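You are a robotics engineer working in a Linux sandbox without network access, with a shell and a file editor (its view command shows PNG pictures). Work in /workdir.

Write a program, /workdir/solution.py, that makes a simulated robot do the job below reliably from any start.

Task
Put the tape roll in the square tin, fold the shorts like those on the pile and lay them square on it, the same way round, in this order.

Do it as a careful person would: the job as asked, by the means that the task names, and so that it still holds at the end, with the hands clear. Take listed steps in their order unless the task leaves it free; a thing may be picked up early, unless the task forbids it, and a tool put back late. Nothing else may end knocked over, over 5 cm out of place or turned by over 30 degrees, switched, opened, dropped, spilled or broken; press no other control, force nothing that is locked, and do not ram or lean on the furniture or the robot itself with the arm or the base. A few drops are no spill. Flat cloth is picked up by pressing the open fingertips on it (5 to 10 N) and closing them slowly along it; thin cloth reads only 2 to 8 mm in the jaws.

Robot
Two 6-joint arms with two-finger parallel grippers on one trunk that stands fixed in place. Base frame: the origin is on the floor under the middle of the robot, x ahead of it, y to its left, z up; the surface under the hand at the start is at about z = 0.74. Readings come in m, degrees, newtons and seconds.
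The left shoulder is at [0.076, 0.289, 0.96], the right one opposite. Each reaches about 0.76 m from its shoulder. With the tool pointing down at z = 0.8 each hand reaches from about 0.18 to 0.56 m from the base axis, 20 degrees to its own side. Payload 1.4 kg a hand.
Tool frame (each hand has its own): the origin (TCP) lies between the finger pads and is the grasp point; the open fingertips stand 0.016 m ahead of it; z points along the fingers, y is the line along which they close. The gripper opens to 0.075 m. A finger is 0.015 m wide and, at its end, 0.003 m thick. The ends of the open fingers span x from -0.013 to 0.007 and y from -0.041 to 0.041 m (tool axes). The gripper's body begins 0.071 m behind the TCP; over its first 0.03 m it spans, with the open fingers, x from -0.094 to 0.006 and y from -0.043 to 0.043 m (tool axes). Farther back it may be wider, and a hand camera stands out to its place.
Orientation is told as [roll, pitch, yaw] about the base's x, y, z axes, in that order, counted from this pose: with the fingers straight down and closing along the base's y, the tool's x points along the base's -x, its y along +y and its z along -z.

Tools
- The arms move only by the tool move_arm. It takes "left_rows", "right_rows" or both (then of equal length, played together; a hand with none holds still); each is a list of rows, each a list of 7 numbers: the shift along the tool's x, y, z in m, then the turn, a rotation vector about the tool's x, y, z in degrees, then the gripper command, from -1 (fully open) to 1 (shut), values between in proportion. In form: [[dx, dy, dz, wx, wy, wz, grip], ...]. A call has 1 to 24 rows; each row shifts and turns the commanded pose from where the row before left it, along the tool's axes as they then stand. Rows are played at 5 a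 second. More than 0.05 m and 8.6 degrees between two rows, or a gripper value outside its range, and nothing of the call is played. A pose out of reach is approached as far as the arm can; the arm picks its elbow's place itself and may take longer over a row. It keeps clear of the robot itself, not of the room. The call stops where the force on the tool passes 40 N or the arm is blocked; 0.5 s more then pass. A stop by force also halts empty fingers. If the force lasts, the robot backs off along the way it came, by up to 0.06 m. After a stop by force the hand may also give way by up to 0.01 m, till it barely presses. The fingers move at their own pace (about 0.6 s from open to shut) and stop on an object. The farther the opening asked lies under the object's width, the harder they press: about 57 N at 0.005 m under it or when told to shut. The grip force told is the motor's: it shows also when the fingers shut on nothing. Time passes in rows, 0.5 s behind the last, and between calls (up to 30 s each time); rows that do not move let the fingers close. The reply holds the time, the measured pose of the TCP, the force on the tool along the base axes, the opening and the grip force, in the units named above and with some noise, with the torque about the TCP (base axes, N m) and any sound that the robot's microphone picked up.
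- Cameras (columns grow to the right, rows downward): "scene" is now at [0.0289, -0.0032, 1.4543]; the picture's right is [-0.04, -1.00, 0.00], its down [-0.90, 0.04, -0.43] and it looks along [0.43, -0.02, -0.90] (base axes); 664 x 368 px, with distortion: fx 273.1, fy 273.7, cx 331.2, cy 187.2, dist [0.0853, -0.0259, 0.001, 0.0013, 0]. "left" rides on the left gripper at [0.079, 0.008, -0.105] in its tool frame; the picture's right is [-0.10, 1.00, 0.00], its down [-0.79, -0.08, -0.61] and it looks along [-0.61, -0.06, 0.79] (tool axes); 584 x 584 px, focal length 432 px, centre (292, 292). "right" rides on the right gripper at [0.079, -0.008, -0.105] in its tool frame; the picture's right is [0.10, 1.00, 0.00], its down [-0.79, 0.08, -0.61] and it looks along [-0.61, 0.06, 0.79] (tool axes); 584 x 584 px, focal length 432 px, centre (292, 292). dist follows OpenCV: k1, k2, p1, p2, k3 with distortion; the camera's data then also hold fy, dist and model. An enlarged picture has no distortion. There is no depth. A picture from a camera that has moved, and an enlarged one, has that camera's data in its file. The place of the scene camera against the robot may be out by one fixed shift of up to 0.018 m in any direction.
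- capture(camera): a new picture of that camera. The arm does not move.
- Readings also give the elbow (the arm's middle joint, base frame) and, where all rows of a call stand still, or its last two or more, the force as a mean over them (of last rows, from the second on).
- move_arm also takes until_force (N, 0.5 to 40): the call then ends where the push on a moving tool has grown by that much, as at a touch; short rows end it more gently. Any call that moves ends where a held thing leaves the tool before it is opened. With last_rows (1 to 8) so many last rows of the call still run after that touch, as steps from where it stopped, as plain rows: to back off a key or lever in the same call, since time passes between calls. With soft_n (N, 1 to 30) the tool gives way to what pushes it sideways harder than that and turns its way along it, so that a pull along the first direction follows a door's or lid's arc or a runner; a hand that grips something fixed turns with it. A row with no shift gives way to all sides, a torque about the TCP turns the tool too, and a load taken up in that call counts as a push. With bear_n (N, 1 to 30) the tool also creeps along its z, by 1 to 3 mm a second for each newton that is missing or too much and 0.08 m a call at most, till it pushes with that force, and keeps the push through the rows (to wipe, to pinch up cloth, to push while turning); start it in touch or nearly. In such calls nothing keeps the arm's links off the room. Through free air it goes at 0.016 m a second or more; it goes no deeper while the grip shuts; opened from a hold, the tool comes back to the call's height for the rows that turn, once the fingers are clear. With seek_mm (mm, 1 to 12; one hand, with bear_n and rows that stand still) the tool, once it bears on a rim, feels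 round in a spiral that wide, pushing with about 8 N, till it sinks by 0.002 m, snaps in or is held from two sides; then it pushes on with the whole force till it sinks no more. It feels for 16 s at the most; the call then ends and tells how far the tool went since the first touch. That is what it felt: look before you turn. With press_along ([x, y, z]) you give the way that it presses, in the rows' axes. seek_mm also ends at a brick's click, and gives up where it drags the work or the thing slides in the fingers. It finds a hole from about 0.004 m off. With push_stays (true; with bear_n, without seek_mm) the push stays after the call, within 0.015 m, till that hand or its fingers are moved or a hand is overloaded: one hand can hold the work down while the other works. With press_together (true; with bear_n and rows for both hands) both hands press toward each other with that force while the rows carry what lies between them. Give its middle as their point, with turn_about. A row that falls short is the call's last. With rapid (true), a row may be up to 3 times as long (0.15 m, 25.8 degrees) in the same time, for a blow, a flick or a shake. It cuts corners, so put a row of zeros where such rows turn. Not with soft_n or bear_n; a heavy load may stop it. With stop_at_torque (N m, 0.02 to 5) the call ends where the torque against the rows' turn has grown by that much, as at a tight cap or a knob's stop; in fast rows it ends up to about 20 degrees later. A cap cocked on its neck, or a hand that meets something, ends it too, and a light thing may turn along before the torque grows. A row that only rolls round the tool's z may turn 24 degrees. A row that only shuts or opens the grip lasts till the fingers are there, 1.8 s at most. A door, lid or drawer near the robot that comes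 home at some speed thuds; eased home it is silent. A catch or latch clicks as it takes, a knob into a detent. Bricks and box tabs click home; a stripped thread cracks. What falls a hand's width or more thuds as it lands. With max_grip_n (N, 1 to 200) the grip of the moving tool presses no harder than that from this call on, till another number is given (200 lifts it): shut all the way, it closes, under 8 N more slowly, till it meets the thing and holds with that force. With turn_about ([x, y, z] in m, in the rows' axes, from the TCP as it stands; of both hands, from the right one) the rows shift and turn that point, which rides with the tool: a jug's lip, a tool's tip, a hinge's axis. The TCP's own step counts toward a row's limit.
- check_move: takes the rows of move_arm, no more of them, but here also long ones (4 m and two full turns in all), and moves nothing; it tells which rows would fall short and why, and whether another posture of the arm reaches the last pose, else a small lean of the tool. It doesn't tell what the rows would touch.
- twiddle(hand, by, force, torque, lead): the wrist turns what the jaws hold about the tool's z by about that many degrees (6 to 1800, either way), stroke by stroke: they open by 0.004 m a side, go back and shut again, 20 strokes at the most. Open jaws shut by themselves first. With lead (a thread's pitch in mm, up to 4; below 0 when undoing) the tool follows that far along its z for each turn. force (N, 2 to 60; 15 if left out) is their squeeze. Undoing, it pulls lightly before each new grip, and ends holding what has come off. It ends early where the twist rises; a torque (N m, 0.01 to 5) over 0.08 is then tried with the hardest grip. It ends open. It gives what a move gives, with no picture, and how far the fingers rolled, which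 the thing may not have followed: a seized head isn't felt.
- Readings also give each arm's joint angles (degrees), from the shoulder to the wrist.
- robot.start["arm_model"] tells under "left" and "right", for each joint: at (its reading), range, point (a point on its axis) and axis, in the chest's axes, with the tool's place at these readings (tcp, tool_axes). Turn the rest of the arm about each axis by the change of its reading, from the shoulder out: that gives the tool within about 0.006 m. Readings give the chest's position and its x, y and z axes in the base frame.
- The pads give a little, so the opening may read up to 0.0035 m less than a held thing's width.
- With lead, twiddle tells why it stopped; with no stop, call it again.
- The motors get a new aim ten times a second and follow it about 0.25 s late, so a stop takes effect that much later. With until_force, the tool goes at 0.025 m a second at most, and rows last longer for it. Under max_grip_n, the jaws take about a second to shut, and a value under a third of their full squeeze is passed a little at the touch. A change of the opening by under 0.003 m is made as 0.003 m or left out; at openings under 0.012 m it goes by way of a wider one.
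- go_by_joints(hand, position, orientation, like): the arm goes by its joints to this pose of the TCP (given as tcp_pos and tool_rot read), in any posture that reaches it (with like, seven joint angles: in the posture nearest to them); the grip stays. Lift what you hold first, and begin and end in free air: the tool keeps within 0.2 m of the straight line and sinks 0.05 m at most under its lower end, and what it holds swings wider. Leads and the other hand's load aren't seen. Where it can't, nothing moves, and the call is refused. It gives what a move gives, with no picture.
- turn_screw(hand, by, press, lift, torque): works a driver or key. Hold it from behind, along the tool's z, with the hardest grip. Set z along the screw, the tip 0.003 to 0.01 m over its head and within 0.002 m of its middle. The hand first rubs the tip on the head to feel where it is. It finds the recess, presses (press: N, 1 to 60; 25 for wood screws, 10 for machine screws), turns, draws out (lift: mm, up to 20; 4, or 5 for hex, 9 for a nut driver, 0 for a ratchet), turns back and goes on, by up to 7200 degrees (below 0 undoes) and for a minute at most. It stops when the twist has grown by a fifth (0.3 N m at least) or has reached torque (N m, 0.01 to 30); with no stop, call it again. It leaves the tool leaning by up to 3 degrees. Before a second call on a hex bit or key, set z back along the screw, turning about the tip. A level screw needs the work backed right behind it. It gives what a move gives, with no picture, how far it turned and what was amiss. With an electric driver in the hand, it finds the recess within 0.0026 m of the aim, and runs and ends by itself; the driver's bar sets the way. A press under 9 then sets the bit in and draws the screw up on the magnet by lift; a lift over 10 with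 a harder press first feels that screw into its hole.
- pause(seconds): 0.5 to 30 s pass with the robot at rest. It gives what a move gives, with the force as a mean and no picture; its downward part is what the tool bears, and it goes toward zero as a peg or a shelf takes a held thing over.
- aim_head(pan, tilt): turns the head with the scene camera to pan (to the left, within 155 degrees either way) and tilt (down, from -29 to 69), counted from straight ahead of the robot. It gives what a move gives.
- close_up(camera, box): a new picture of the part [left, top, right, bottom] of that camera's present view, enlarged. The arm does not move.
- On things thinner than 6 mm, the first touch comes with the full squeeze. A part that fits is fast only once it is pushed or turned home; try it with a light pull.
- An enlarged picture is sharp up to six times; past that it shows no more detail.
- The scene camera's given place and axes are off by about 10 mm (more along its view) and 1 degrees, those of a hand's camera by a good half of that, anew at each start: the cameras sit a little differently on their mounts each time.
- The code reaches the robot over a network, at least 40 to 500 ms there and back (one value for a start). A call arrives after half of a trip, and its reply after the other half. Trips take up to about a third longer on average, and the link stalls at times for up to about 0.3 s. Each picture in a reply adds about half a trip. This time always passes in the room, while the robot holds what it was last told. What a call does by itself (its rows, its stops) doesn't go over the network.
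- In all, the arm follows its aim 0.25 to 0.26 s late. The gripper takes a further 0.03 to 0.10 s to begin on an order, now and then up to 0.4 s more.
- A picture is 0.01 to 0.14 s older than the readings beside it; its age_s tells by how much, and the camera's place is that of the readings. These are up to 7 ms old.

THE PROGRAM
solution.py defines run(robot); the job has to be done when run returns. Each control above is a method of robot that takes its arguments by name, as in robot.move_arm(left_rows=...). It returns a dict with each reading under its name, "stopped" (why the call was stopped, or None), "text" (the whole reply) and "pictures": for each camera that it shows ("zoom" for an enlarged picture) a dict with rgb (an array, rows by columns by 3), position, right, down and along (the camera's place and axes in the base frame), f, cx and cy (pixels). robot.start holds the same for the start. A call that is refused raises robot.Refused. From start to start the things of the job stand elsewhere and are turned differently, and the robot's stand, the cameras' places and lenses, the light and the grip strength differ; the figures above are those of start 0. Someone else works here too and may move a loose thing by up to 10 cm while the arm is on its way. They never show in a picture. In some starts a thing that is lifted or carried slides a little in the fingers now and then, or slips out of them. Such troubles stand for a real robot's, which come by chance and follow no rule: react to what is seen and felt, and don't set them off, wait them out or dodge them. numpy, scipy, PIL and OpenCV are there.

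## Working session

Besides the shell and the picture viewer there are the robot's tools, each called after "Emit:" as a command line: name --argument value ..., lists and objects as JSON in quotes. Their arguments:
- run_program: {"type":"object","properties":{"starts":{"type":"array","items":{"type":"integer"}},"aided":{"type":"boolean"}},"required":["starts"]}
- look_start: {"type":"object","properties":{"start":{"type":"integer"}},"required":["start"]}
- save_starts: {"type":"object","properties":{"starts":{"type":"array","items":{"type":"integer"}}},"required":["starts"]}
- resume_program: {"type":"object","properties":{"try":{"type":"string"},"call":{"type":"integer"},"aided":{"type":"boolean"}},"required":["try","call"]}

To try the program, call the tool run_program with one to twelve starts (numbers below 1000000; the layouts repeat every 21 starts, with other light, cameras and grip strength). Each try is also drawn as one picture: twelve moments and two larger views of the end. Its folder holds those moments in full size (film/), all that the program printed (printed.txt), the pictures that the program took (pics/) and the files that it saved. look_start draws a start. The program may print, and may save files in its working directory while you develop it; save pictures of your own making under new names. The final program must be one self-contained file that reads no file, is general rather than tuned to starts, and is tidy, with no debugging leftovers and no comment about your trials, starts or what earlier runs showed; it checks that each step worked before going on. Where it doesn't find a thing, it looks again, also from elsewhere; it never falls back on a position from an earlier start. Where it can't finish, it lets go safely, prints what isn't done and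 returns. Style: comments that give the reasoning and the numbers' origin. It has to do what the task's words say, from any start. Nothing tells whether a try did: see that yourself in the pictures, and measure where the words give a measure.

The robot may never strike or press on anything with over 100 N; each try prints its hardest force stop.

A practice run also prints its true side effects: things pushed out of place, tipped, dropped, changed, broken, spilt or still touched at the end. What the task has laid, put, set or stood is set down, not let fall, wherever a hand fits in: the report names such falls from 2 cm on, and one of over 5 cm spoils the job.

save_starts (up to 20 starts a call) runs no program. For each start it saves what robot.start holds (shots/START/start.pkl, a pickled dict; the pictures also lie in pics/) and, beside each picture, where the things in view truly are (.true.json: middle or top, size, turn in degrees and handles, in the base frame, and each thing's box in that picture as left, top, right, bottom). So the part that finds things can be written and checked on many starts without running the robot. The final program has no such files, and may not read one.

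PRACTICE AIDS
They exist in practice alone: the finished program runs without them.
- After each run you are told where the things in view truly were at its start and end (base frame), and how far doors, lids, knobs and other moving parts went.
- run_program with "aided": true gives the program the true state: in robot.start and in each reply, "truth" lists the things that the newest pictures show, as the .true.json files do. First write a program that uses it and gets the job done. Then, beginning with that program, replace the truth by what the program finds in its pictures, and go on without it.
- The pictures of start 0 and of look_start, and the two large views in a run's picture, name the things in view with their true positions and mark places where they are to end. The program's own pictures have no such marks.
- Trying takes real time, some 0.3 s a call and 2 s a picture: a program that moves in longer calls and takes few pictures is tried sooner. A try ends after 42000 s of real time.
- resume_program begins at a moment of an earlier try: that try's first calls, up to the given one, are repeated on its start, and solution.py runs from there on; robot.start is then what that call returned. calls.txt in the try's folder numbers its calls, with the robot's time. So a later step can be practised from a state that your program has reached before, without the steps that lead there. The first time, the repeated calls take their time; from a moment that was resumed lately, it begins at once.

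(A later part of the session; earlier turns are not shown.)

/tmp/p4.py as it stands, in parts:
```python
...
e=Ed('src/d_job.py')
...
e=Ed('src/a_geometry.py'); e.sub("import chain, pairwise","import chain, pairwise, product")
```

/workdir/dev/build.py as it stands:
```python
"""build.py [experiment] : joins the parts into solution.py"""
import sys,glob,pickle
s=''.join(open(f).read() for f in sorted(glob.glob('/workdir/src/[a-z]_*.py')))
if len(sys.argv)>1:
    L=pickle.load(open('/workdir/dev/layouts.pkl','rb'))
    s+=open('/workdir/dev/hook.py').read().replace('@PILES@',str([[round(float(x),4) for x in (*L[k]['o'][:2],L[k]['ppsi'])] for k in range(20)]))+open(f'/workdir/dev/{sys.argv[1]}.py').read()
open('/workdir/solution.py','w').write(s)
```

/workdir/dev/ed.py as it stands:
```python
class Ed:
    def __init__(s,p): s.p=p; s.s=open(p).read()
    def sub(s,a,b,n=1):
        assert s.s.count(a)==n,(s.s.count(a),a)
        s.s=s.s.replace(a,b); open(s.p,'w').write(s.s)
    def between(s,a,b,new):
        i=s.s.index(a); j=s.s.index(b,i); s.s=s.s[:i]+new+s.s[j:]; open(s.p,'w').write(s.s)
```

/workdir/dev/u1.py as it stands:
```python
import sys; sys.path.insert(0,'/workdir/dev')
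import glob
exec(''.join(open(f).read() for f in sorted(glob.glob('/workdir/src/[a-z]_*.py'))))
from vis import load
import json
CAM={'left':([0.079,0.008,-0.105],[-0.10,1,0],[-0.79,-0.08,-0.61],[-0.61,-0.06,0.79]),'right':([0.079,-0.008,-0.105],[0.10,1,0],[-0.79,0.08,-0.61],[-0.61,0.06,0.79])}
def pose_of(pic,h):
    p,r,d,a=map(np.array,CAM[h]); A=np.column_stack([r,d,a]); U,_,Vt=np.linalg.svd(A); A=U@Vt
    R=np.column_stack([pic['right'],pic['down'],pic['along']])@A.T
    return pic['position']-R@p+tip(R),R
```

```bash
cd /workdir; cat src/d_job.py
```

```text
# ------------------------------------------------------------------- the job

VIEWS = [(0, 60), (0, 52), (-15, 62), (15, 62), (-30, 55)]  # the head's pan and tilt; the first shows the whole table
FLAT, HALVED, PILED = (0.003, 0.007), (0.004, 0.010), (0.007, 0.026)  # heights between which cloth edges lie
WAIST = 0.195  # the breadth of the folded waistband
PILE_TOP = TABLE + 0.032  # two pairs, each 0.016 thick
# From the waist edge to the fingertips; the cloth in the jaws makes up the pile's depth of 0.278.
# The slight slant turns the legs outward, since they draw in while they hang.
SEAT = {"left": 0.228, "right": 0.233}
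SETBACK = {"left": 0.015, "right": 0.005}  # from the pile's near edge to where the fingertips let go
# A hand's camera and the corners of its body, from its fingertips and in the tool's axes.
HAND_CORNERS = np.array([(0.082, 0, -0.121)] + [(x, y, -0.087) for x in (-0.091, 0.009) for y in (-0.043, 0.043)])
EMPTY = 0.001  # the most that shut jaws read with nothing in them
ONE_PLY, TWO_PLIES = 0.0015, 0.0028  # the least that the jaws read on a ridge of this cloth, and on two

# The hands' way, a row for each point: (ahead of where they land, up from the pile). The hanging shorts are
# a pendulum of 0.8 s, or four rows: one stroke back and one forward swing them out ahead, and brought down
# just then, they land stretched out. The way ends high enough for the soft arms to sag and overshoot by 0.04.
SWING = [(-0.03, 0.32), (-0.125, 0.3), (-0.22, 0.32), (-0.09, 0.28), (0, 0.32), (0, 0.18), (0, 0.067)]
STROKE = -min(SWING)[0]
NEAREST = 0.33  # closer to the robot than this, the left wrist would meet the right arm


def overhang(point, R):
    """How far a hand would reach back over the robot's plate, which blinds its camera and stops its body."""
    return max(0, PLATE + 0.012 - point[0] - (HAND_CORNERS @ R[0]).min())


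def clearance(point, tin):
    """How far a point lies outside the tin's rim; below 0 inside."""
    middle, heading = tin
    return np.max(abs(np.array(axes(heading)) @ (point - middle))) - 0.055


class Job:
    def __init__(self, robot):
        self.robot, self.arms = robot, Arms(robot)
        self.views, self.head = list(VIEWS), None
        self.mount = {h: np.zeros(3) for h in SIDE}
        self.scene_error = 0.0, np.zeros(3)  # the scene camera's true rise, and its turn in its own axes
        self.misread = {}  # the shift and turn from each hand's reading to its true pose, at its last sighting
        self.rest = {}  # where each hand could put down what it holds
        self.shorts = None  # their frame as they lay flat; the right leg stays there through the first fold

    def retried(self, step, times=3):
        """Runs a step that begins with a fresh look; after a failure it looks from another angle."""
        for _ in range(times - 1):
            try:
                return step()
            except Failed:
                self.withdraw()
                self.views.append(self.views.pop(0))
        return step()

    def withdraw(self):
        """Puts down whatever the hands still hold, and clears the table."""
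        aim = self.arms.aim
        holding = {h: pose for h, pose in self.rest.items() if aim[h][2] == 0 and self.arms.width(h) > ONE_PLY}
        if holding:
            high = {h: max(p[2] + 0.04, aim[h][0][2]) for h, (p, _) in holding.items()}  # so as to drag nothing along
            self.arms.go({h: (at(aim[h][0], high[h]), aim[h][1], 0) for h in holding}, cloth=True)
            self.arms.go({h: (at(p, high[h]), R, 0) for h, (p, R) in holding.items()}, cloth=True)
            self.arms.go({h: (p, R, 0) for h, (p, R) in holding.items()}, step=0.015, cloth=True)
        self.arms.grip(SIDE, 0.06, max_grip_n=200)
        for hand in SIDE:
            self.arms.shift([hand], max(0, TABLE + 0.1 - aim[hand][0][2]) * Z, step=0.03)
        self.arms.park()

    # ---- looking

    def scene_picture(self):
        pic = self.robot.capture(camera="scene")["pictures"]["scene"]
        rise, turn = self.scene_error
        return moved(pic, rise * Z, turn @ camera_axes(pic), pic["position"])

    def search(self, what, finder, by_hand=False):
        """Clears the view and turns the head till finder makes something of its picture.

        The right hand can also look along the strip of table that the plate hides from the head.
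        """
        self.arms.park()
        for _ in VIEWS:
            if self.head != self.views[0]:
                self.head = self.views[0]
                self.robot.aim_head(pan=self.head[0], tilt=self.head[1])
            found = finder(self.scene_picture())
            if found is not None:
                return found
            self.views.append(self.views.pop(0))
        for y, heading in ((-0.42, 80), (-0.12, -70)) if by_hand else ():
            self.approach({"right": (np.array([0.25, y, 0.92]), tool(heading), OPEN)}, -0.02 * Z)
            found = finder(self.hand_picture("right"))
            if found is not None:
                return found
        raise Failed(f"can't see {what}")

    def garments(self, levels):
        """The shorts, with their edges at these heights, and the pile."""
        def finder(pic):
            low, high = cloths(pic, *levels), cloths(pic, *PILED)
            if len(low) < 2 or len(high) < 2:
                return None
            return max(low, key=lambda c: c.area), min(high, key=lambda c: c.area)

        return self.search("the shorts and the pile lying apart", finder)

    def hand_picture(self, hand):
        pic = self.robot.capture(camera=hand)["pictures"][hand]
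        point, R = self.arms.pose(hand)
        pic = moved(pic, R @ self.mount[hand])
        return {**pic, "free": free_view(pic, point, R, self.arms.width(hand))}

    def approach(self, goals, way):
        """Comes to the waypoints along the same last stretch each time, so that friction and play repeat."""
        starts = {h: (p - way, R, opening) for h, (p, R, opening) in goals.items()}
        if not self.arms.travel(starts) and not all(self.arms.travel({h: starts[h]}) for h in starts):
            raise Failed("an arm is blocked")
        self.arms.go(goals, step=0.02)

    def sight(self, poses, offsets, way, garments, opening=OPEN):
        """The commands that bring the hands truly to these poses, found by looking from this far off them."""
        views = {h: p + offsets[h] for h, (p, _) in poses.items()}
        shifts, turns = {h: np.zeros(3) for h in poses}, {h: np.eye(3) for h in poses}
        for attempt in range(6):
            for h in views:
                views[h][0] += overhang(views[h], poses[h][1])
            self.approach({h: (p + shifts[h], turns[h] @ poses[h][1], opening) for h, p in views.items()}, way)
            for h in list(views):
                pic, read = self.hand_picture(h), self.arms.pose(h)
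                true = locate(pic, *read, garments)
                if true is None:
                    views[h] = views[h] - 0.03 * pic["along"]  # stand back for a wider view
                    continue
                point, R, _ = self.arms.aim[h]
                shifts[h], turns[h] = point - true[0], R @ true[1].T
                self.misread[h] = true[0] - read[0], Rotation.from_matrix(true[1] @ read[1].T).as_rotvec()
                if norm(views[h] - true[0]) < 0.014 + 0.003 * attempt:  # so small a step leaves only a few mm
                    del views[h]
            if not views:
                return {h: (p + shifts[h], turns[h] @ R) for h, (p, R) in poses.items()}
        raise Failed("the hand cameras don't show the cloth where the scene camera saw it")

    def resight(self, hand, pile):
        """The true place of a hand that holds the shorts over the pile, whose near edge shows behind them."""
        pic, (point, R), (shift, turn) = self.hand_picture(hand), self.arms.pose(hand), self.misread[hand]
        pic, point, R = moved(pic, shift, turn, point), point + shift, Rotation.from_rotvec(turn).as_matrix() @ R
        pic["free"] &= (on_table(pic) - point) @ pile.u < 0.05
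        true = locate(pic, point, R, [pile.cloth], likely=(0.015, 0.012, 0.004, 0.02, 0.02, 0.03))
        return point if true is None else true[0]

    def check_cameras(self):
        """Measures how the scene camera sits, and the hands' cameras with the fingers over the legs' plain cloth."""
        shorts, rise, turn = fit_pattern(self.garments(FLAT)[0])
        self.scene_error = self.scene_error[0] + rise, self.scene_error[1] + camera_axes(shorts.cloth.view.pic) @ turn
        hands = list(SIDE)
        for u in (-0.33, -0.38, -0.3):
            points = {h: shorts.point(u, 0.2 * SIDE[h], TABLE + 0.04) for h in hands}
            self.approach({h: (p, leaned(h, [p], tool(bearing(h, p))), OPEN) for h, p in points.items()}, -0.04 * Z)
            for hand in points:
                error = mount_error(self.hand_picture(hand), *self.arms.pose(hand))
                if error is not None:
                    self.mount[hand] = error
                    hands.remove(hand)
            if not hands:
                return

    # ---- the tape

    def stow_tape(self):
        """Picks and places the roll till the scene camera shows it in the tin."""
        def finder(pic):
            tape, tin = find_tape(pic), find_tin(pic, 0.42, high=(0.9, 0.4))
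            return None if tape is None or tin is None else (tape, tin, cloths(pic, *FLAT))

        for _ in range(8):
            tape, tin, garments = self.search("the tape roll and the tin", finder, by_hand=True)
            if clearance(tape, tin) < -0.02:  # its radius, less the camera's error
                return
            if self.pick_tape(tape, tin, garments):
                self.place_tape(tin)
            if not self.holds_tape():
                self.rest = {}  # shut fingers that went down again would catch in the roll's core
            self.withdraw()
        raise Failed("the tape roll won't go into the tin")

    def centre_over(self, finder, within):
        """Steers the right hand over what finder sees in its camera; False if it sees nothing."""
        for attempt in range(6):
            point = self.arms.pose("right")[0]
            pic = self.hand_picture("right")
            place = finder(pic, low=point - 0.18, high=point + 0.18)
            error = -0.04 * pic["along"] if place is None else at(place - point, 0)  # stand back for a wider view
            share = 0.6 if attempt else 1  # a full step back would overshoot by the joints' play
            if point[2] > TABLE + 0.09 and place is None or not self.arms.shift(["right"], share * error, step=0.02):
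                break
            if norm(error) < within + 0.001 * attempt:
                return True
        return False

    def lower_to(self, z):
        """Lowers the right hand slowly and tells whether it got down, or stands on the roll or the rim."""
        self.arms.shift(["right"], (z - self.arms.pose("right")[0][2]) * Z, step=0.008)
        return self.arms.pose("right")[0][2] < z + 0.014

    def holds_tape(self):
        """Jaws that have missed or lost the roll shut all the way, and till they are there they press on nothing."""
        return self.arms.width("right") > 0.015 and self.arms.reply["right_finger_force"] > 5

    def pick_tape(self, tape, tin, garments):
        """Takes the roll by its outside, and tells whether the jaws hold it."""
        # One lean that reaches both roll and tin keeps the roll level all the way.
        low = at(tape, TABLE)
        as_far = at(base("right") + norm((tin[0] - base("right"))[:2]) * axes(bearing("right", tape))[0], TABLE)

        def room(R):
            """Fingers clear of tin and cloth and level with each other; the hand leans in only to clear the plate."""
            fingers = tape + np.outer([-0.04, 0.04], R[:, 1])
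            gaps = [clearance(f, tin) - 0.015 for f in fingers] + [g.distance(fingers).min() for g in garments]
            return min(0.03, *gaps) - OPEN * abs(R[2, 1]) - 3 * max(overhang(tape, R), overhang(tin[0], R))

        grips = [(lean, leaned("right", [low, as_far], tool(bearing("right", tape) + roll, -lean)))
                 for lean in (0, 10, 20, 28) for roll in sorted(range(-75, 91, 15), key=abs)]
        R = max(grips, key=lambda grip: room(grip[1]) - 0.001 * grip[0])[1]
        self.approach({"right": (at(tape, TABLE + 0.055), R, OPEN)}, -0.04 * Z)
        # The open fingers clear the roll by 0.012 a side; half of that is allowed.
        if not (self.centre_over(find_tape, 0.006) and self.lower_to(TABLE + 0.002)):
            return False
        self.arms.grip(["right"], 0, max_grip_n=30)  # firm, yet gentle on the card core
        self.rest = {"right": self.arms.aim["right"][:2]}
        return self.holds_tape()

    def place_tape(self, tin):
        """Brings the roll to rest in the tin, unless it slips out or the tin isn't there."""
        def tin_middle(pic, **region):
            found = find_tin(pic, 0.13, **region)  # the roll and the fingers hide half of the rim
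            return found and found[0]

        start, R, _ = self.arms.aim["right"]
        over = at(tin[0], TABLE + 0.05)  # just clear of the rim, so that a slip is no great fall
        # The fingers have the most room to open along a diagonal of the tin.
        swing = bearing("right", over) - bearing("right", start)
        diagonal = swing + (tin[1] - heading_of(R[:, 1]) - swing) % 90 - 45
        turns = [a for a in (diagonal, swing, 0) if a == swing or reaches("right", at(over, TABLE), rot(Z, a) @ R)]
        Q = min((rot(Z, a) @ R for a in turns), key=lambda Q: overhang(over, Q))
        self.arms.go({"right": (at(start, over[2]), R, 0)}, step=0.015)
        if not self.holds_tape():
            return
        over[2] += over[2] - self.arms.pose("right")[0][2]  # the arm sags
        self.arms.go({"right": (at(start, over[2]), R, 0)})
        if not self.holds_tape() or not self.arms.go({"right": (over, Q, 0)}, step=0.025):
            return
        if self.centre_over(tin_middle, 0.012) and self.holds_tape() and self.lower_to(TABLE + 0.005):
            self.rest = {}

    # ---- the shorts

    def hover(self, poses, way, opening):
        self.approach({h: (p + 0.04 * Z, R, opening) for h, (p, R) in poses.items()}, way)

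    def pinch(self, poses, opening, forces, slide=0.0):
        """Presses the open fingertips on the cloth, shuts them slowly, and gives the poses that the hands came to.

        The hands shift by `slide` as the jaws shut, and turn as well where they wouldn't reach that far.
        """
        heights = 0.03, 0.02, 0.013  # ever slower toward the touch
        self.arms.play({h: [(p + z * Z, R, opening) for z in heights] for h, (p, R) in poses.items()}, cloth=True)
        self.rest.update({h: (p + slide + 0.03 * Z, R) for h, (p, R) in poses.items()})
        widths = [*np.linspace(opening, 0.013, 15), 0.006, 0]
        # At long reach, drag and the joints' friction can add up to a stop by force; the bite then goes on lighter.
< truncated lines 272-307 >
...04.
        Q = leaned("left", [end - 0.06 * shorts.v], rot(shorts.v, overhang(end - 0.02 * shorts.u, R) / 0.004) @ R)
        end -= 0.1 * (Q - R)[:, 2] @ shorts.u * shorts.u  # ten degrees of added lean land the leg 0.017 farther ahead
        way, offset = -0.04 * (shorts.v + Z), {"left": 0.04 * Z - 0.028 * shorts.u}
        end, Q = self.sight({"left": (end, Q)}, offset, way, garments)["left"]  # later the held cloth hides it
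        start, R = self.sight({"left": (start, R)}, offset, way, garments)["left"]
        for attempt in range(4):
            hold = {"left": (start - 0.005 * attempt * shorts.v, R)}
            self.hover(hold, way, 0.05)
            bite = self.pinch(hold, 0.05, {"left": 10 + 2 * attempt})["left"]
            if self.arms.width("left") > ONE_PLY:
                break
            self.unpinch({"left": start}, 0.05)
        else:
            raise Failed("the fingers don't get hold of the left leg")

        # A bite that lies farther in than planned has to end as much farther in on the other side.
        deeper = (start - bite[0]) @ shorts.v * shorts.v
        start, end = start - deeper, end + deeper
        # A low stroke rolls the fold along instead of lifting the other leg.
        stroke = [(start + t * (end - start) + 0.03 * np.sin(np.pi * t) * shorts.u +
                   (0.03 + 0.035 * min(1, 5 * t, 5 - 5 * t)) * Z, slerp(R, Q, t * t), 0) for t in np.linspace(0, 1, 19)]
        stroke.append((end + 0.01 * Z, Q, 0))
        if not self.arms.play({"left": stroke}, cloth=True) or self.arms.width("left") < EMPTY:
            raise Failed("the left leg slipped out of the fingers")
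        # The edge stands up in the jaws; the inner finger wipes it down on its way out.
        sweep = [(0, 0.01), (0.015, 0.01), (0.03, 0.01), (0.045, 0.01), (0.055, 0.013), (0.055, 0.05), (0.05, 0.09)]
        self.arms.play({"left": [(end - s * shorts.v + z * Z, Q, 0.03) for s, z in sweep]}, cloth=True)
        if shorts.coordinates(self.garments(HALVED)[0].outline)[1].max() > 0.04:
            raise Failed("the left half of the shorts didn't come over")

    def fold_line(self, halved, pile):
        """The hands' poses at the two ends of the second fold's line: where they bite, and where they let go."""
        shorts = self.shorts
        fold, seam = shorts.crossings(halved, -0.23, 0.02).max(), shorts.crossings(halved, -0.26).min()
        holds, ends = {}, {}
        # One hand holds beside the crotch's slit, the other near the side seam.
        for h, v in (("left", fold - 0.04), ("right", seam + 0.028)):
            p, shut = shorts.point(-SEAT[h] - OPEN / 2, v), shorts.point(-SEAT[h], v)
            # The first fold stands up as the shorts hang, and so is aimed a little past the pile's.
            end = pile.point(SETBACK[h], 0.015 + v - fold, PILE_TOP)
            # The hands close along the legs and lean in from the sides, by 26 degrees to keep their bodies
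            # apart. An arm that has to reach across to the pile would twist the cloth there, so its hand
            # leans more: up to 38 degrees, at which its camera still clears the table.
            least = int(np.clip(SIDE[h] * (pile.heading - bearing(h, end)) - 14, 26, 38))
            # Fingers that land askew crease the cloth on a slant and leave a pucker, so a lean comes before a yaw.
            stances = product(range(0, 46, 5), range(least, 39))
            # The near finger is tilted down: only under load does it take the lower leg along.
            grips = [rot(shorts.v, -2) @ tool(shorts.heading - SIDE[h] * (90 - yaw), lean) for yaw, lean in stances]
            # The elbow straightens only as far as it must; the scene camera may also see the place 0.02 too far off.
            R = first((R for limit in FAR + np.linspace(0, 0.02, 5) for R in grips
                       if reaches(h, p, R, limit) and reaches(h, *yawed(h, shut, R), limit)), "the shorts' middle")
            # Jaws that had to bite askew come down square, or they would hold their corner up.
            holds[h], ends[h] = (p, R), (end, rot(Z, pile.heading - heading_of(SIDE[h] * R[:, 1])) @ R)
        return holds, ends

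    def take_up(self):
        """Takes hold of the second fold's line. Gives the pile, and the hands' true poses at the end of the lay."""
        shorts = self.shorts
        halved, pile = self.garments(HALVED)
        garments = with_hems(halved, shorts), pile
        pile = pile_frame(pile)
        holds, ends = self.fold_line(garments[0], pile)

        # The empty hands sight the pile first: later the shorts hang in front of their cameras.
        offsets = {h: 0.012 * pile.u + 0.045 * SIDE[h] * pile.v + 0.05 * Z for h in SIDE}
        self.sight({h: (p, pitched(h, p + 0.02 * pile.u, R, pile.v, 55)) for h, (p, R) in ends.items()},
                   offsets, -0.04 * (pile.u + Z), garments, 0)
        at_pile = dict(self.misread)
        self.arms.shift(SIDE, 0.06 * Z)
        offsets = {h: 0.04 * SIDE[h] * shorts.v - 0.085 * shorts.u + 0.06 * Z for h in SIDE}  # to see the hems too
        way = 0.03 * shorts.v - 0.04 * Z
        holds = self.sight(holds, offsets, way, garments)
        self.misread = at_pile

        self.hover(holds, way, OPEN)
        bites = self.pinch_both_legs(holds)
        return pile, {h: (p + (bites[h] - holds[h][0]) @ shorts.v * pile.v, R) for h, (p, R) in ends.items()}

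    def pinch_both_legs(self, holds):
        """Bites and lifts a little till both hands have both plies, and gives the points where they took them."""
        u, v = self.shorts.u, self.shorts.v
        # To take the lower leg along needs a harder press than one ply, most of all at the open side.
        forces = {"left": 22, "right": 26}
        # The upper ply slides under a moving finger. The far finger stays put, to keep the waist flush.
        slide = OPEN / 2 * u
        thin = list(SIDE)
        # A bite that fails leaves a ridge and draws the edge in, so the next ones lie beside it and farther in.
        for beyond, inward in ((0, 0), (0.003, 0.008), (-0.002, 0.014), (0.009, 0.012)):
            bites = {h: (holds[h][0] + beyond * u - inward * SIDE[h] * v, holds[h][1]) for h in thin}
            for h, (_, Q) in self.pinch(bites, OPEN, forces, slide).items():
                # The drag of a loaded near finger tips the hand by about 7 degrees; a next bite makes up for less.
                p, R = holds[h]
                holds[h] = p, rot(v, R @ turn_between(R, Q) @ v - 7) @ R
            low = dict(self.arms.aim)
            self.arms.shift(SIDE, 0.06 * Z, step=0.025, cloth=True)
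            # On the left the crotch seam carries the lower leg along; on the right only the jaws do.
            missed = fringe(self.hand_picture("right"), self.arms.pose("right")[0]) > 95  # 0.03 at the fingertips
            thin = [h for h in SIDE if self.arms.width(h) < TWO_PLIES or h == "right" and missed]
            if not thin:
                return {h: low[h][0] for h in SIDE}
            self.arms.go(low, step=0.02, cloth=True)
            self.unpinch({h: holds[h][0] + beyond * u for h in thin}, OPEN)
        raise Failed("the fingers don't get hold of both legs")

    def lay_on_pile(self):
        """Lifts the shorts by the fold line, lands them across the pile's far edge and draws them back smooth."""
        pile, ends = self.retried(self.take_up)
        # From each hand's true place to its command, which also draws the fold line taut.
        offsets = {h: 0.008 * SIDE[h] * pile.v - self.misread[h][0] for h in SIDE}

        def poses(ahead, height, leftward=0.0):
            """The fingers point forward, along the cloth, as far as the grippers' bodies clear the pile."""
            points = {h: p + ahead * pile.u + leftward * pile.v + height * Z + offsets[h] for h, (p, _) in ends.items()}
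            pitch = np.interp(height, [0.02, 0.12], [55, 70])
            return {h: (p, pitched(h, p, ends[h][1], pile.v, pitch), 0) for h, p in points.items()}

        def swing(far):
            """The swing that lands this far out, if the arms reach it.

            Landing a little to the right and drawing left pulls out the legs' corners.
            """
            scale = min(1, (pile.origin[0] + far - NEAREST) / STROKE)
            with suppress(Failed):
                return [poses(far + scale * ahead, up, -0.22 * far) for ahead, up in SWING]

        # A drag of 0.12 smooths the cloth, and one of over 0.155 would take the pile along. At full stretch
        # the left hand twists the cloth, so the last of the reach is used only for a short drag or a short stroke.
        reach = first(filter(swing, np.arange(0.155, 0, -0.005)), "the pile")
        far = min(reach, max(np.clip(reach - 0.015, 0.05, 0.12), NEAREST + STROKE - pile.origin[0]))
        short = min(0.05, far - 0.015)  # where the drag halts for a look, so a bad landing can be done again
        for _ in range(4):
            self.swing_down(swing(far))
            for h in SIDE:  # the arms sag
                offsets[h][2] = (self.arms.aim[h][0] - self.arms.pose(h)[0] - self.misread[h][0])[2]
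            self.arms.go(poses(far - 0.015, 0.038, -0.22 * far), step=0.015, cloth=True)
            self.arms.go(poses(max(far - 0.035, short), 0.036), step=0.015, cloth=True)
            self.arms.go(poses(short, 0.026), step=0.015, cloth=True)
            aside = self.side_offset(pile)
            if aside is not None:
                break

        # Sliding cloth follows the hands sideways as a whole, with some slack; the fold has to stay over the pile too.
        to_go = np.mean([(p - self.arms.pose(h)[0] - self.misread[h][0]) @ pile.v for h, (p, _) in ends.items()])
        trim = 0.0 if aside is None else np.clip(-1.2 * aside - 0.7 * to_go, -0.015, 0.007)
        # The soft arms trail their commands; the last stretches make up for that, but keep the fold line taut.
        for (ahead, height), onward in pairwise([(short, 0.026), (0.4 * short, 0.022), (0, 0.018)]):
            lag = {h: p + ahead * pile.u + trim * pile.v + height * Z - self.resight(h, pile)
                   for h, (p, _) in ends.items()}
            apart = min(0, (lag["left"] - lag["right"]) @ pile.v / 2)
            for h in SIDE:
                offsets[h] += lag[h] - SIDE[h] * apart * pile.v
            self.arms.go(poses(*onward), step=0.01, cloth=True)
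        # The jaws open only a little, so as not to dig into the pile, and back off along the fingers.
        self.arms.grip(SIDE, 0.025)
        self.arms.play({h: [(p + s * (Z - R[:, 2]), R, opening) for s in (0.01, 0.024, 0.04, 0.07)]
                        for h, (p, R, opening) in self.arms.aim.items()}, cloth=True)
        if aside is None:
            raise Failed("the shorts won't land stretched out")
        self.check_stack(pile)

    def swing_down(self, swing):
        """Lifts the shorts clear of the table, carries them to the start of the swing and lands them."""
        carry, down = {}, {}
        for h in SIDE:
            # A row that turned by 25 degrees would be cut in two and go at half the speed, so the hand
            # keeps one attitude where it can, and else keeps near to that at the top of the swing.
            points, attitudes, _ = map(list, zip(*(waypoints[h] for waypoints in swing)))
            kept = attitudes[-2]
            attitudes[:-2] = [kept if reaches(h, p, kept) else Q for p, Q in zip(points, attitudes[:-2])]
            for i, j in chain(pairwise(range(len(swing))[-3::-1]), pairwise((-3, -2, -1))):
                turn = norm(turn_between(attitudes[i], attitudes[j]))
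                attitudes[j] = slerp(attitudes[i], attitudes[j], 21 / max(21, turn))
            start, *down[h] = [(p, R, 0) for p, R in zip(points, attitudes)]
            (p, R, _), (q, Q, _) = self.arms.aim[h], start
            # Up first, to clear the tin and the pile; then across, slowing down so that the shorts hang still.
            carry[h] = [(at(p + (q - p) * t ** 2.5, p[2] + (q[2] - p[2]) * min(1, 1.6 * t)),
                         slerp(R, Q, min(1, 1.4 * t)), 0) for t in np.sin(np.linspace(0, np.pi / 2, 19)[1:])]
        if not self.arms.play(carry, cloth=True):
            raise Failed("an arm is blocked")
        if min(self.arms.width(h) for h in SIDE) < EMPTY:
            raise Failed("the shorts slipped out of the fingers")
        self.robot.pause(seconds=0.5)
        self.rest = {h: waypoint[:2] for h, waypoint in swing[-1].items()}
        self.arms.play(down, cloth=True, rapid=True)

    def side_offset(self, pile):
        """How far left of the pile's the shorts' waist and hem lie between them, or None if they landed in a heap.

        Stretched out and 0.05 short of their place, they show beyond the pile's waist edge.
        """
        def cloth_across(u, right):
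            line = np.arange(right, 0.07, CELL)
            pixels = project(pic, [pile.point(u, v, PILE_TOP) for v in line])
            return line[map_coordinates(blue(pic["rgb"]), pixels.T[::-1], order=0) > 0]

        pic = self.scene_picture()
        along, across = pile.coordinates(pile.cloth.outline)
        band = cloth_across(along[abs(across + WAIST / 2) < 0.04].max() + 0.003, -0.07 - WAIST)
        if len(band) * CELL < 0.8 * WAIST:
            return None
        waist = band.mean() + WAIST / 2
        # The pile is widest 0.17 from its near edge. A hem that is flush with it lies higher, and seems 0.005 out.
        hem = cloth_across(0.17, across.min() - 0.06).min(initial=across.min()) - across.min() + 0.005
        # The waist follows the hands more closely than the hem; off to the right, it is still over the pile.
        return 0.6 * max(waist, waist / 2) + 0.4 * hem

    def check_stack(self, pile):
        """All the cloth in view has to lie in one stack, within 0.025 of the pile's edges."""
        stacks = self.search("the pile", lambda pic: cloths(pic, PILED[0], 0.055) or None)
        # The drag may have taken the pile along; 0.05 is as far as a thing may be out of place.
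        slid = np.clip(-min(pile.coordinates(s.outline)[0].min() for s in stacks), 0, 0.05)
        over = max(np.percentile(pile.cloth.distance(s.outline + slid * pile.u), 95) for s in stacks)
        if over > 0.025:
            raise Failed(f"the shorts stand out past the pile by {100 * over:.0f} cm")


def run(robot):
    job = Job(robot)
    steps = {"put the tape roll in the tin": job.stow_tape,
             "fold one leg of the shorts over the other": lambda: job.retried(job.fold_in_half, 4),
             "fold the shorts across and lay them square on the pile": job.lay_on_pile}
    try:
        job.retried(job.check_cameras)
        for name in list(steps):
            steps[name]()
            del steps[name]
    except (Failed, robot.Refused) as reason:
        with suppress(robot.Refused):
            job.withdraw()
        print(f"Not done: {'; '.join(steps)}. Reason: {reason}")
```

```bash
cd /workdir; sed -n 258,336p src/d_job.py; cat dev/logs.sh; ls dev | head -200; ls runs | tail -30
```

```text
    def hover(self, poses, way, opening):
        self.approach({h: (p + 0.04 * Z, R, opening) for h, (p, R) in poses.items()}, way)

    def pinch(self, poses, opening, forces, slide=0.0):
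        """Presses the open fingertips on the cloth, shuts them slowly, and gives the poses that the hands came to.

        The hands shift by `slide` as the jaws shut, and turn as well where they wouldn't reach that far.
        """
        heights = 0.03, 0.02, 0.013  # ever slower toward the touch
        self.arms.play({h: [(p + z * Z, R, opening) for z in heights] for h, (p, R) in poses.items()}, cloth=True)
        self.rest.update({h: (p + slide + 0.03 * Z, R) for h, (p, R) in poses.items()})
        widths = [*np.linspace(opening, 0.013, 15), 0.006, 0]
        # At long reach, drag and the joints' friction can add up to a stop by force; the bite then goes on lighter.
        for share in (1, 0.7):
            stages = [(share * press, 0, widths[0]) for press in (0, 0.1, 0.25, 0.5, 0.75, 1, 1)]
            stages += [(share, (widths[0] - w) / opening * slide, w) for w in widths]
            if self.arms.play({h: [(*pressing(h, *yawed(h, p + slid, R), press * forces[h]), w)
                                   for press, slid, w in stages] for h, (p, R) in poses.items()}, cloth=True):
                break
            poses = {h: (at(self.arms.pose(h)[0], p[2]), R) for h, (p, R) in poses.items()}
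            widths = [w for w in widths if all(w <= self.arms.aim[h][2] for h in poses)]
        reached = {h: self.arms.pose(h) for h in poses}
        self.arms.play({h: [(*pose, 0)] for h, pose in reached.items()}, cloth=True)  # ends the press
        return reached

    def unpinch(self, points, opening):
        """Undoes a pinch that began at these points: the opening fingers smooth the ridge out again, and lift off."""
        paths = {}
        for h, point in points.items():
            p, R = self.arms.pose(h)
            back = (point - p) @ R[:, 1] * at(R[:, 1], 0)
            paths[h] = [(*pressing(h, p + t * back, R, 5), t * opening) for t in np.linspace(0, 1, 8)]
            paths[h] += [(p + back + z * Z, R, opening) for z in (0, 0.012, 0.025, 0.035)]
        self.arms.play(paths, cloth=True)

    def fold_in_half(self):
        """Lays the left leg on the right one, by its outer edge 0.07 above the hem; the waist follows."""
        flat, pile = self.garments(FLAT)
        if flat.area < 3 * pile.area:  # spread out, they cover about three and a half times as much
            raise Failed("the shorts don't lie spread out")
        self.shorts = shorts = fit_pattern(flat)[0]
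        garments = with_hems(flat, shorts), pile
        u = shorts.coordinates(garments[0].outline)[0].min() + 0.07
        half = np.ptp(shorts.crossings(garments[0], u)) / 2 - 0.012
        start, end = shorts.point(u, half), shorts.point(u - 0.007, 0.010 - half)  # the free cloth trails a little
        # The jaws straddle the edge, tilted so that the finger on the cloth touches first.
        grips = (rot(shorts.u, -3) @ tool(shorts.heading, lean) for lean in range(0, 45, 3))
        R = first((R for R in grips if reaches("left", start - 0.02 * Z, R)), "the left hem")
        # Near the robot the fingertips lean toward it, to keep the camera 0.02 off the plate: a degree gains 0.004.
        Q = leaned("left", [end - 0.06 * shorts.v], rot(shorts.v, overhang(end - 0.02 * shorts.u, R) / 0.004) @ R)
        end -= 0.1 * (Q - R)[:, 2] @ shorts.u * shorts.u  # ten degrees of added lean land the leg 0.017 farther ahead
        way, offset = -0.04 * (shorts.v + Z), {"left": 0.04 * Z - 0.028 * shorts.u}
        end, Q = self.sight({"left": (end, Q)}, offset, way, garments)["left"]  # later the held cloth hides it
        start, R = self.sight({"left": (start, R)}, offset, way, garments)["left"]
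        for attempt in range(4):
            hold = {"left": (start - 0.005 * attempt * shorts.v, R)}
            self.hover(hold, way, 0.05)
            bite = self.pinch(hold, 0.05, {"left": 10 + 2 * attempt})["left"]
            if self.arms.width("left") > ONE_PLY:
                break
            self.unpinch({"left": start}, 0.05)
        else:
            raise Failed("the fingers don't get hold of the left leg")

        # A bite that lies farther in than planned has to end as much farther in on the other side.
        deeper = (start - bite[0]) @ shorts.v * shorts.v
        start, end = start - deeper, end + deeper
        # A low stroke rolls the fold along instead of lifting the other leg.
        stroke = [(start + t * (end - start) + 0.03 * np.sin(np.pi * t) * shorts.u +
                   (0.03 + 0.035 * min(1, 5 * t, 5 - 5 * t)) * Z, slerp(R, Q, t * t), 0) for t in np.linspace(0, 1, 19)]
        stroke.append((end + 0.01 * Z, Q, 0))
        if not self.arms.play({"left": stroke}, cloth=True) or self.arms.width("left") < EMPTY:
            raise Failed("the left leg slipped out of the fingers")
        # The edge stands up in the jaws; the inner finger wipes it down on its way out.
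        sweep = [(0, 0.01), (0.015, 0.01), (0.03, 0.01), (0.045, 0.01), (0.055, 0.013), (0.055, 0.05), (0.05, 0.09)]
        self.arms.play({"left": [(end - s * shorts.v + z * Z, Q, 0.03) for s, z in sweep]}, cloth=True)
        if shorts.coordinates(self.garments(HALVED)[0].outline)[1].max() > 0.04:
            raise Failed("the left half of the shorts didn't come over")
r=$1; shift; for d in $(ls -d runs/${r}_start* | sort -t t -k3 -n); do echo -n "== ${d##*start} "; grep -vE "${1:-locate \(|mount}" $d/log.txt | sed -E 's/stopped in //; s/ hand\): the held thing.*/)/; s/^pile ([0-9]+).*/L\1/; s/ r=\[[^]]*\] F=\[[^]]*\]//g; s/'"'"'//g' | tr -s ' ' | cut -c1-190 | tr '\n' '|' | sed -E 's/\|( ?(landed|laid|end|folded|mid|slid))/\n\1/g'; echo; done
areas.py
build.py
calib.py
chain.py
chain2.py
chain3.py
dry.py
dry10.py
dry11.py
dry12.py
dry2.py
dry3.py
dry4.py
dry5.py
dry6.py
dry7.py
dry8.py
dry9.py
drylib.py
e1.py
e10.py
e11.py
e12.py
e13.py
e14.py
e15.py
e16.py
e17.py
e18.py
e19.py
e2.py
e20.py
e21.py
e2b.py
e3.py
e4.py
e5.py
e6.py
e7.py
e8.py
e9.py
ed.py
end_091.txt
end_092.txt
end_093.txt
end_094.txt
ends.txt
endt.py
f1.py
faults.py
feat.pkl
feat.py
feat2.py
feat3.py
final.py
flat.pkl
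fr.py
gap.py
grow.py
halt.py
hem.npy
hem.py
hem2.py
hem3.py
hem4.py
hist.py
hook.py
kin.py
layouts.pkl
lib0.py
lib1.py
lifts.pkl
loc.py
loc2.py
loc3.py
loc4.py
loc5.py
loc6.py
loc7.py
logs.sh
m2.py
mid.py
mont.py
n1.py
n2.py
n3.py
opt.py
opt3.py
opt4.py
own.npy
p1.py
p2.py
p3.py
p4.py
p5.py
p5b.py
p6.py
p7.py
par.npy
par1.npy
par2.npy
piles.py
pin.py
ply.py
q1.py
q2.py
q3.py
q4.py
q5.py
q6.py
r1.py
r2.py
r3.py
rect.py
reg.py
rm.py
sc1.py
sc2.py
sc3.py
see1.py
see2.py
slid.py
swt.py
t1.py
t2.py
t3.py
t4.py
t5.py
t6.py
t7.py
thr.py
tin1.py
tops.py
trace.py
tw.py
tw2.py
u1.py
v.sh
var.py
vis.py
w1.py
w2.py
w3.py
w4.py
w5.py
w6.py
w7.py
w8.py
w9.py
092_start365
092_start366
092_start369
092_start370
092_start371
092_start377
093_start378
093_start379
093_start380
093_start383
093_start384
093_start388
093_start389
093_start390
093_start391
093_start394
093_start396
093_start397
094_start381
094_start382
094_start385
094_start386
094_start387
094_start392
094_start393
094_start395
094_start398
094_start400
094_start410
094_start412
```

```bash
cd /workdir; cat dev/gap.py; echo ------; cat dev/e6.py; echo -----; cat dev/final.py; echo ----; cat dev/endt.py
```

```text
exec(open('/workdir/dev/u1.py').read())
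rows=[]
for h in SIDE:
  ims=[]
  for d in sorted(glob.glob(f'runs/{sys.argv[1]}_start*'),key=lambda d:int(d.split('start')[1])):
    pic=load(sorted(glob.glob(d+f'/pics/*{h}.png'))[int(sys.argv[2])]); p,R=pose_of(pic,h)
    m=[l for l in open(d+'/log.txt') if 'mount' in l][0]; m=np.array(eval(eval(m.split('mount')[1])[h[0]]))/1000; pic=moved(pic,R@m)
    Y,Zz=np.meshgrid(np.arange(-0.015,0.015,0.00025),np.arange(0.03,-0.04,-0.00025))
    W=p-tip(R)+np.stack([0*Y+0.007,Y,Zz],-1)@R.T
    im=cv2.remap(pic['rgb'],np.float32(project(pic,W)),None,cv2.INTER_LINEAR); im=np.uint8(255*(im/255)**0.6)
    for k in range(5): cv2.line(im,(0,56+40*k),(8,56+40*k),(255,0,0),1)
    cv2.putText(im,d[-3:]+h[0],(3,14),0,0.5,(255,0,0),1); ims.append(im)
  rows.append(np.hstack(ims))
cv2.imwrite('m0.png',np.vstack(rows)[...,::-1])
------
def pile_of(): return G.pile if G.k is not None else G.seen
def _taken(s, r): G.seen = r[0]; log("  lifted", widths())
wrap(Job, "take_up", _taken)
wrap(Job, "fold_in_half", lambda s, r: G.k is None or report("folded", G.shorts))
wrap(Job, "swing_down", lambda s, r, swing: log("landed", mm(G.seen.coordinates(swing[-1]["left"][0])), widths()))
def _mid(s, r, pile):
    log("  waist", r and round(r * 1000)); report("mid", pile_of())
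wrap(Job, "side_offset", _mid)
_check = Job.check_stack
def _c(s, pile):
    s.arms.park(); report("end", pile_of()); _check(s, pile)
Job.check_stack = _c
wrap(Job, "resight", lambda s, r, h, pile: log("at", h[0], mm([*pile.coordinates(at(r, 0)), r[2] - PILE_TOP])))
_notch = fringe
def fringe(*a):
    r = _notch(*a); log("notch", r); G.k is None or report("up", G.shorts); return r
-----
"""final.py : true corners against the pile's true rectangle, and top views of the narrow ones, registered on their true corners"""
exec(open('/workdir/dev/u1.py').read())
import pickle
L=pickle.load(open('dev/layouts.pkl','rb')); P={20:([0.55,-0.309],-2.0)}
for k in range(20):
    for f in glob.glob(f'shots/{k}/**/*.true.json',recursive=True):
        for t in json.load(open(f))['things']:
            if t['name']=='folded work shorts' and t['centre'][2]>0.76: P[k]=t['centre'][:2],t['yaw']+90
    if k not in P: P[k]=Frame(None,at(L[k]['o'],0),L[k]['ppsi']).point(0.131,-0.1505)[:2],L[k]['ppsi']; print('layout',k,'pile from pictures')
ims=[]
for run,fn in [(r,f'dev/end_{r}.txt') for r in sys.argv[1].split(',')]:
    for line in open(fn):
        s,rest=line.split(' ',1); c,h=P[int(s)%21]; F=Frame(None,at(c,0),h); C=np.array(eval(rest)); u,v=F.coordinates(C)
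        print(s,'out past the pile (cm): right %.1f  far %.1f  waist left %.1f'%(100*(-v.min()-.1585),100*(u.max()-.139),100*(v[4]-.1585)))
        if s in sys.argv[1:]:
            sc=sorted(glob.glob(f'runs/{run}_start{s}/pics/*scene.png')); first=load(sc[1])
            _,rise,turn=fit_pattern(max(cloths(moved(first,0),*FLAT),key=lambda c:c.area)); turn=camera_axes(first)@turn
            fix=lambda p: moved(p,rise*Z,turn@camera_axes(p),p['position'])
            f=pile_frame(min(cloths(fix(first),*PILED),key=lambda c:c.area)); res=0.0007
            B,A=np.meshgrid(np.arange(0.04,-0.35,-res),np.arange(0.31,-0.04,-res)); W=f.point(0,0,0.780)+A[...,None]*f.u+B[...,None]*f.v
            pic=fix(load(sc[-1])); im=cv2.remap(pic['rgb'],np.float32(project(pic,W)),None,cv2.INTER_CUBIC)
            im=np.clip(im*(190/np.median(im[...,2][blue(im)>0])),0,255).astype(np.uint8)
            for cm in range(-34,4):
                x=int((0.04-cm/100)/res)
                for y in (170,400): cv2.line(im,(x,y),(x,y+(12 if cm%5==0 else 5)),(255,0,0),1)
                if cm%5==0: cv2.putText(im,str(-cm),(x-8,165),0,0.4,(255,0,0),1)
            cv2.putText(im,s,(3,14),0,0.5,(255,0,0),2); ims.append(im)
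if ims: cv2.imwrite('m1.png',np.vstack([np.hstack(ims[i:i+3]) for i in range(0,len(ims),3)])[...,::-1])
----
"""endt.py : reads 'start corners neck' lines from stdin, prints them in the pile's frame"""
exec(open('/workdir/dev/u1.py').read())
import pickle
L=pickle.load(open('dev/layouts.pkl','rb'))
for line in sys.stdin:
    s,rest=line.split(' ',1); k=int(s)%21
    if k==20: continue
    F=Frame(None,at(L[k]['o'],0),L[k]['ppsi']); C=np.array(eval(rest)); a,b=F.coordinates(C)
    print(s,'L',k,' '.join(f'{n}({100*x:.1f},{100*y:.1f},{100*(c[2]-.74):.1f})' for n,x,y,c in zip(('HL','HR','WR','WL','N'),a,b,C)))
```

```bash
cd /workdir; cat dev/end_094.txt; python dev/final.py 094; python dev/endt.py < dev/end_094.txt
```

```text
400 [[0.671, -0.369, 0.773], [0.702, -0.371, 0.778], [0.753, -0.278, 0.776], [0.729, -0.266, 0.793],[0.748, -0.088, 0.791]]
410 [[0.701, -0.32, 0.774], [0.72, -0.32, 0.786], [0.76, -0.197, 0.777], [0.74, -0.191, 0.792],[0.716, -0.01, 0.789]]
381 [[0.66, -0.451, 0.773], [0.689, -0.456, 0.783], [0.735, -0.356, 0.775], [0.718, -0.354, 0.791],[0.715, -0.168, 0.793]]
382 [[0.675, -0.321, 0.773], [0.692, -0.373, 0.773], [0.815, -0.273, 0.773], [0.788, -0.284, 0.784],[0.828, -0.1, 0.799]]
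385 [[0.796, -0.276, 0.775], [0.831, -0.253, 0.777], [0.873, -0.143, 0.775], [0.852, -0.148, 0.792],[0.83, 0.042, 0.792]]
386 [[0.827, -0.23, 0.774], [0.854, -0.213, 0.778], [0.892, -0.103, 0.774], [0.871, -0.092, 0.794],[0.845, 0.088, 0.786]]
387 [[0.557, -0.496, 0.763], [0.604, -0.494, 0.775], [0.641, -0.383, 0.775], [0.631, -0.344, 0.79],[0.607, -0.187, 0.775]]
392 [[0.714, -0.405, 0.774], [0.726, -0.42, 0.788], [0.771, -0.274, 0.775], [0.751, -0.279, 0.79],[0.719, -0.094, 0.793]]
393 [[0.627, -0.522, 0.773], [0.642, -0.545, 0.777], [0.69, -0.416, 0.778], [0.673, -0.406, 0.791],[0.659, -0.224, 0.785]]
395 [[0.623, -0.444, 0.774], [0.632, -0.45, 0.783], [0.709, -0.329, 0.776], [0.69, -0.325, 0.791],[0.699, -0.138, 0.79]]
398 [[0.576, -0.476, 0.765], [0.612, -0.473, 0.774], [0.691, -0.352, 0.776], [0.673, -0.344, 0.791],[0.675, -0.162, 0.79]]
412 [[0.692, -0.382, 0.773], [0.725, -0.397, 0.777], [0.74, -0.284, 0.776], [0.722, -0.289, 0.794],[0.679, -0.11, 0.794]]
layout 7 pile from pictures
layout 8 pile from pictures
layout 11 pile from pictures
layout 12 pile from pictures
layout 14 pile from pictures
layout 19 pile from pictures
400 out past the pile (cm): right -1.7  far -0.7  waist left -1.7
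410 out past the pile (cm): right -0.4  far -0.7  waist left -0.9
381 out past the pile (cm): right -1.5  far -0.3  waist left -1.6
382 out past the pile (cm): right -1.5  far 1.9  waist left -0.6
385 out past the pile (cm): right -1.0  far 0.1  waist left -0.1
386 out past the pile (cm): right -0.0  far -0.2  waist left -1.0
387 out past the pile (cm): right 1.0  far -1.2  waist left -2.6
392 out past the pile (cm): right 1.3  far -0.7  waist left -0.8
393 out past the pile (cm): right 0.4  far -1.6  waist left -0.2
395 out past the pile (cm): right 0.8  far -0.4  waist left -1.4
398 out past the pile (cm): right 0.7  far 0.3  waist left -0.7
412 out past the pile (cm): right -0.9  far -1.3  waist left -2.4
400 L 1 HL(17.9,-29.1,3.3) HR(21.0,-29.3,3.8) WR(26.2,-20.0,3.6) WL(23.8,-18.8,5.3) N(25.8,-1.0,5.1)
410 L 11 HL(18.0,-30.1,3.4) HR(19.8,-30.5,4.6) WR(26.3,-19.3,3.7) WL(24.5,-18.3,5.2) N(26.0,-0.1,4.9)
381 L 3 HL(18.7,-28.7,3.3) HR(21.6,-29.4,4.3) WR(26.7,-19.6,3.5) WL(25.0,-19.3,5.1) N(25.7,-0.7,5.3)
382 L 4 HL(16.2,-25.1,3.3) HR(18.9,-29.8,3.3) WR(29.0,-17.6,3.3) WL(26.6,-19.2,4.4) N(26.9,-0.4,5.9)
385 L 7 HL(17.0,-29.9,3.5) HR(20.9,-28.3,3.7) WR(27.1,-18.3,3.5) WL(24.9,-18.4,5.2) N(26.4,0.7,5.2)
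386 L 8 HL(17.7,-30.9,3.4) HR(20.7,-29.8,3.8) WR(26.8,-19.9,3.4) WL(25.0,-18.4,5.4) N(26.5,-0.2,4.6)
387 L 9 HL(15.2,-31.3,2.3) HR(19.9,-32.0,3.5) WR(25.6,-21.8,3.5) WL(25.4,-17.8,5.0) N(26.1,-1.9,3.5)
392 L 14 HL(18.3,-30.5,3.4) HR(19.3,-32.2,4.8) WR(26.3,-18.7,3.5) WL(24.3,-18.8,5.0) N(24.5,-0.0,5.3)
393 L 15 HL(18.3,-28.4,3.3) HR(19.6,-30.8,3.7) WR(25.4,-18.3,3.8) WL(23.8,-17.2,5.1) N(23.8,1.1,4.5)
395 L 17 HL(17.8,-31.0,3.4) HR(18.7,-31.6,4.3) WR(26.6,-19.7,3.6) WL(24.7,-19.2,5.1) N(26.0,-0.6,5.0)
412 L 13 HL(17.4,-27.2,3.3) HR(20.0,-29.8,3.7) WR(25.4,-19.7,3.6) WL(23.5,-19.6,5.4) N(25.8,-1.3,5.4)
```

```bash
cd /workdir; cat > /tmp/p.py <<'E'
exec(open('dev/ed.py').read()); e=Ed('src/d_job.py')
e.sub("end -= 0.1 * (Q - R)[:, 2] @ shorts.u * shorts.u  # ten degrees of added lean land the leg 0.017 farther ahead",
      "end -= 0.15 * (Q - R)[:, 2] @ shorts.u * shorts.u  # ten degrees of added lean land the leg 0.026 farther ahead")
E
python /tmp/p.py; grep -n "0.15 \* (Q" src/d_job.py; python dev/build.py e6; cat dev/hook.py | head -80
```

```text
309:        end -= 0.15 * (Q - R)[:, 2] @ shorts.u * shorts.u  # ten degrees of added lean land the leg 0.026 farther ahead


# ==== development only
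import sys, pickle, builtins, time, traceback
LOG = open('log.txt', 'w')
def log(*a): builtins.print(*a, file=LOG, flush=True)
HEMS = [[0.2965, 0.1975], [0.2695, 0.2555], [0.275, 0.2665], [0.214, 0.186], [0.2865, 0.2805], [0.2135, 0.282], [0.2965, 0.16], [0.277, 0.29], [0.246, 0.276], [0.187, 0.174], [0.271, 0.274], [0.255, 0.306], [0.306, 0.226], [0.194, 0.1845], [0.282, 0.234], [0.2935, 0.173], [0.212, 0.1665], [0.243, 0.248], [0.2285, 0.203], [0.2945, 0.293]]
PILES = @PILES@
def things(r):
    t = r.get("truth", []); return t["things"] if isinstance(t, dict) else t
def mm(v): return "(" + ",".join(f"{1000*x:.0f}" for x in v) + ")"
class G: pass
def setup(robot):
    G.robot = robot; G.k = None
    if not things(robot.start): log("pile ?"); return
    t = [t for t in things(robot.start) if t["name"] == "blue work shorts"][0]; C = np.array(t["own_corners"])
    hem = at((C[0] + C[1]) / 2, 0); G.k = int(np.argmin([norm(hem[:2] - q) for q in HEMS]))
    G.shorts = Frame(None, hem, heading_of((C[2] + C[3]) / 2 - hem)); x, y, a = PILES[G.k]; G.pile = Frame(None, np.array([x, y, 0]), a)
    log("pile", G.k, x, y, a)
def report(tag, frame, zoom=True):
    c = project(G.scene, frame.point(0.2, -0.15))
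    r = G.robot.close_up(camera="scene", box=[int(c[0] - 130), max(0, int(c[1] - 90)), int(c[0] + 130), int(c[1] + 100)])
    for t in things(r):
        if t["name"] == "blue work shorts":
            C = np.array(t["own_corners"] + [t["neck"]]); a, b = frame.coordinates(C)
            log(tag, " ".join(f"{n}({x*100:.1f},{y*100:.1f},{(c[2]-TABLE)*100:.1f})" for n, x, y, c in zip(("HL", "HR", "WR", "WL", "N"), a, b, C)), "top", t["top_z"], t["lies_open"], "w", mm([G.job.arms.width(h) * 10 for h in SIDE]))
            if tag == "end": log("corners", np.round(100 * np.transpose(frame.coordinates(np.array(t["corners"] + [t["centre"]]))), 1).tolist())
def wrap(cls, name, after):
    f = getattr(cls, name)
    def g(self, *a, **k):
        r = f(self, *a, **k); after(self, r, *a, **k); return r
    setattr(cls, name, g)
def _play(self, r, paths, **k):
    if not r: log("  PLAY failed", round(self.reply["time"], 1), self.reply["stopped"], [(k, v) for k, v in self.reply.items() if "reach" in k])
wrap(Arms, "play", _play)
wrap(Job, "sight", lambda s, r, P, *a: log("  sight", *[h[0] + mm(p - P[h][0]) + mm(P[h][1] @ turn_between(P[h][1], R) / 1000) for h, (p, R) in r.items()]))
wrap(Job, "check_cameras", lambda s, r: log("  mount", round(s.scene_error[0] * 1000), np.degrees(s.scene_error[1]).round(1), {h[0]: mm(v) for h, v in s.mount.items()}))
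wrap(Job, "pick_tape", lambda s, r, *a: log("  pick", r, mm(s.arms.pose("right")[0]), s.arms.width("right")))
wrap(Job, "place_tape", lambda s, r, *a: log("  place", mm(s.arms.pose("right")[0]), s.arms.width("right"), s.arms.reply["time"]))
wrap(Job, "pinch", lambda s, r, poses, *a: log("  pinch", *[f"{h[0]} w={s.arms.width(h)*1000:.1f} d={mm(r[h][0]-p)} r={np.round(R@turn_between(R,r[h][1])).astype(int)}" for h, (p, R) in poses.items()]))
_locate = locate
def locate(pic, point, R, garments, **k):
    r = _locate(pic, point, R, garments, **k); log("    re" if k else "    locate", None if r is None else mm(r[0] - point)); return r
class Spy:
    def __init__(s, r): s.r = r; s.t = 0
    def pause(s, **k):
        r = s.r.pause(**k); s.t = r['time'] * (r['time'] > 5); return r
    def __getattr__(s, n): return getattr(s.r, n)
    def move_arm(s, **k):
        r = s.r.move_arm(**k)
        if getattr(s, "t", 0) and k.get("rapid"): log("    rapid", len(k["right_rows"]), round(r["time"] - s.t, 2))
        s.t = 0
        if r["stopped"]: log("    stop", round(r["time"], 1), r["stopped"][:200], r["left_force"], r["right_force"])
        return r
wrap(Job, "scene_picture", lambda s, r: setattr(G, "scene", r))
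wrap(Job, "withdraw", lambda s, r: log("  withdraw", round(s.arms.reply["time"]), *[sys.exc_info()[1]] * (sys.exc_info()[1] is not None)))
_init = Job.__init__
def _i(s, robot):
    setup(robot); G.job = s; _init(s, Spy(robot))
Job.__init__ = _i
def widths(): return mm([G.job.arms.width(h) * 10 for h in SIDE])

_run = run
def run(robot):
    try: _run(robot)
    except Exception as x: log(traceback.format_exc()); print("EXCEPTION", repr(x))
```

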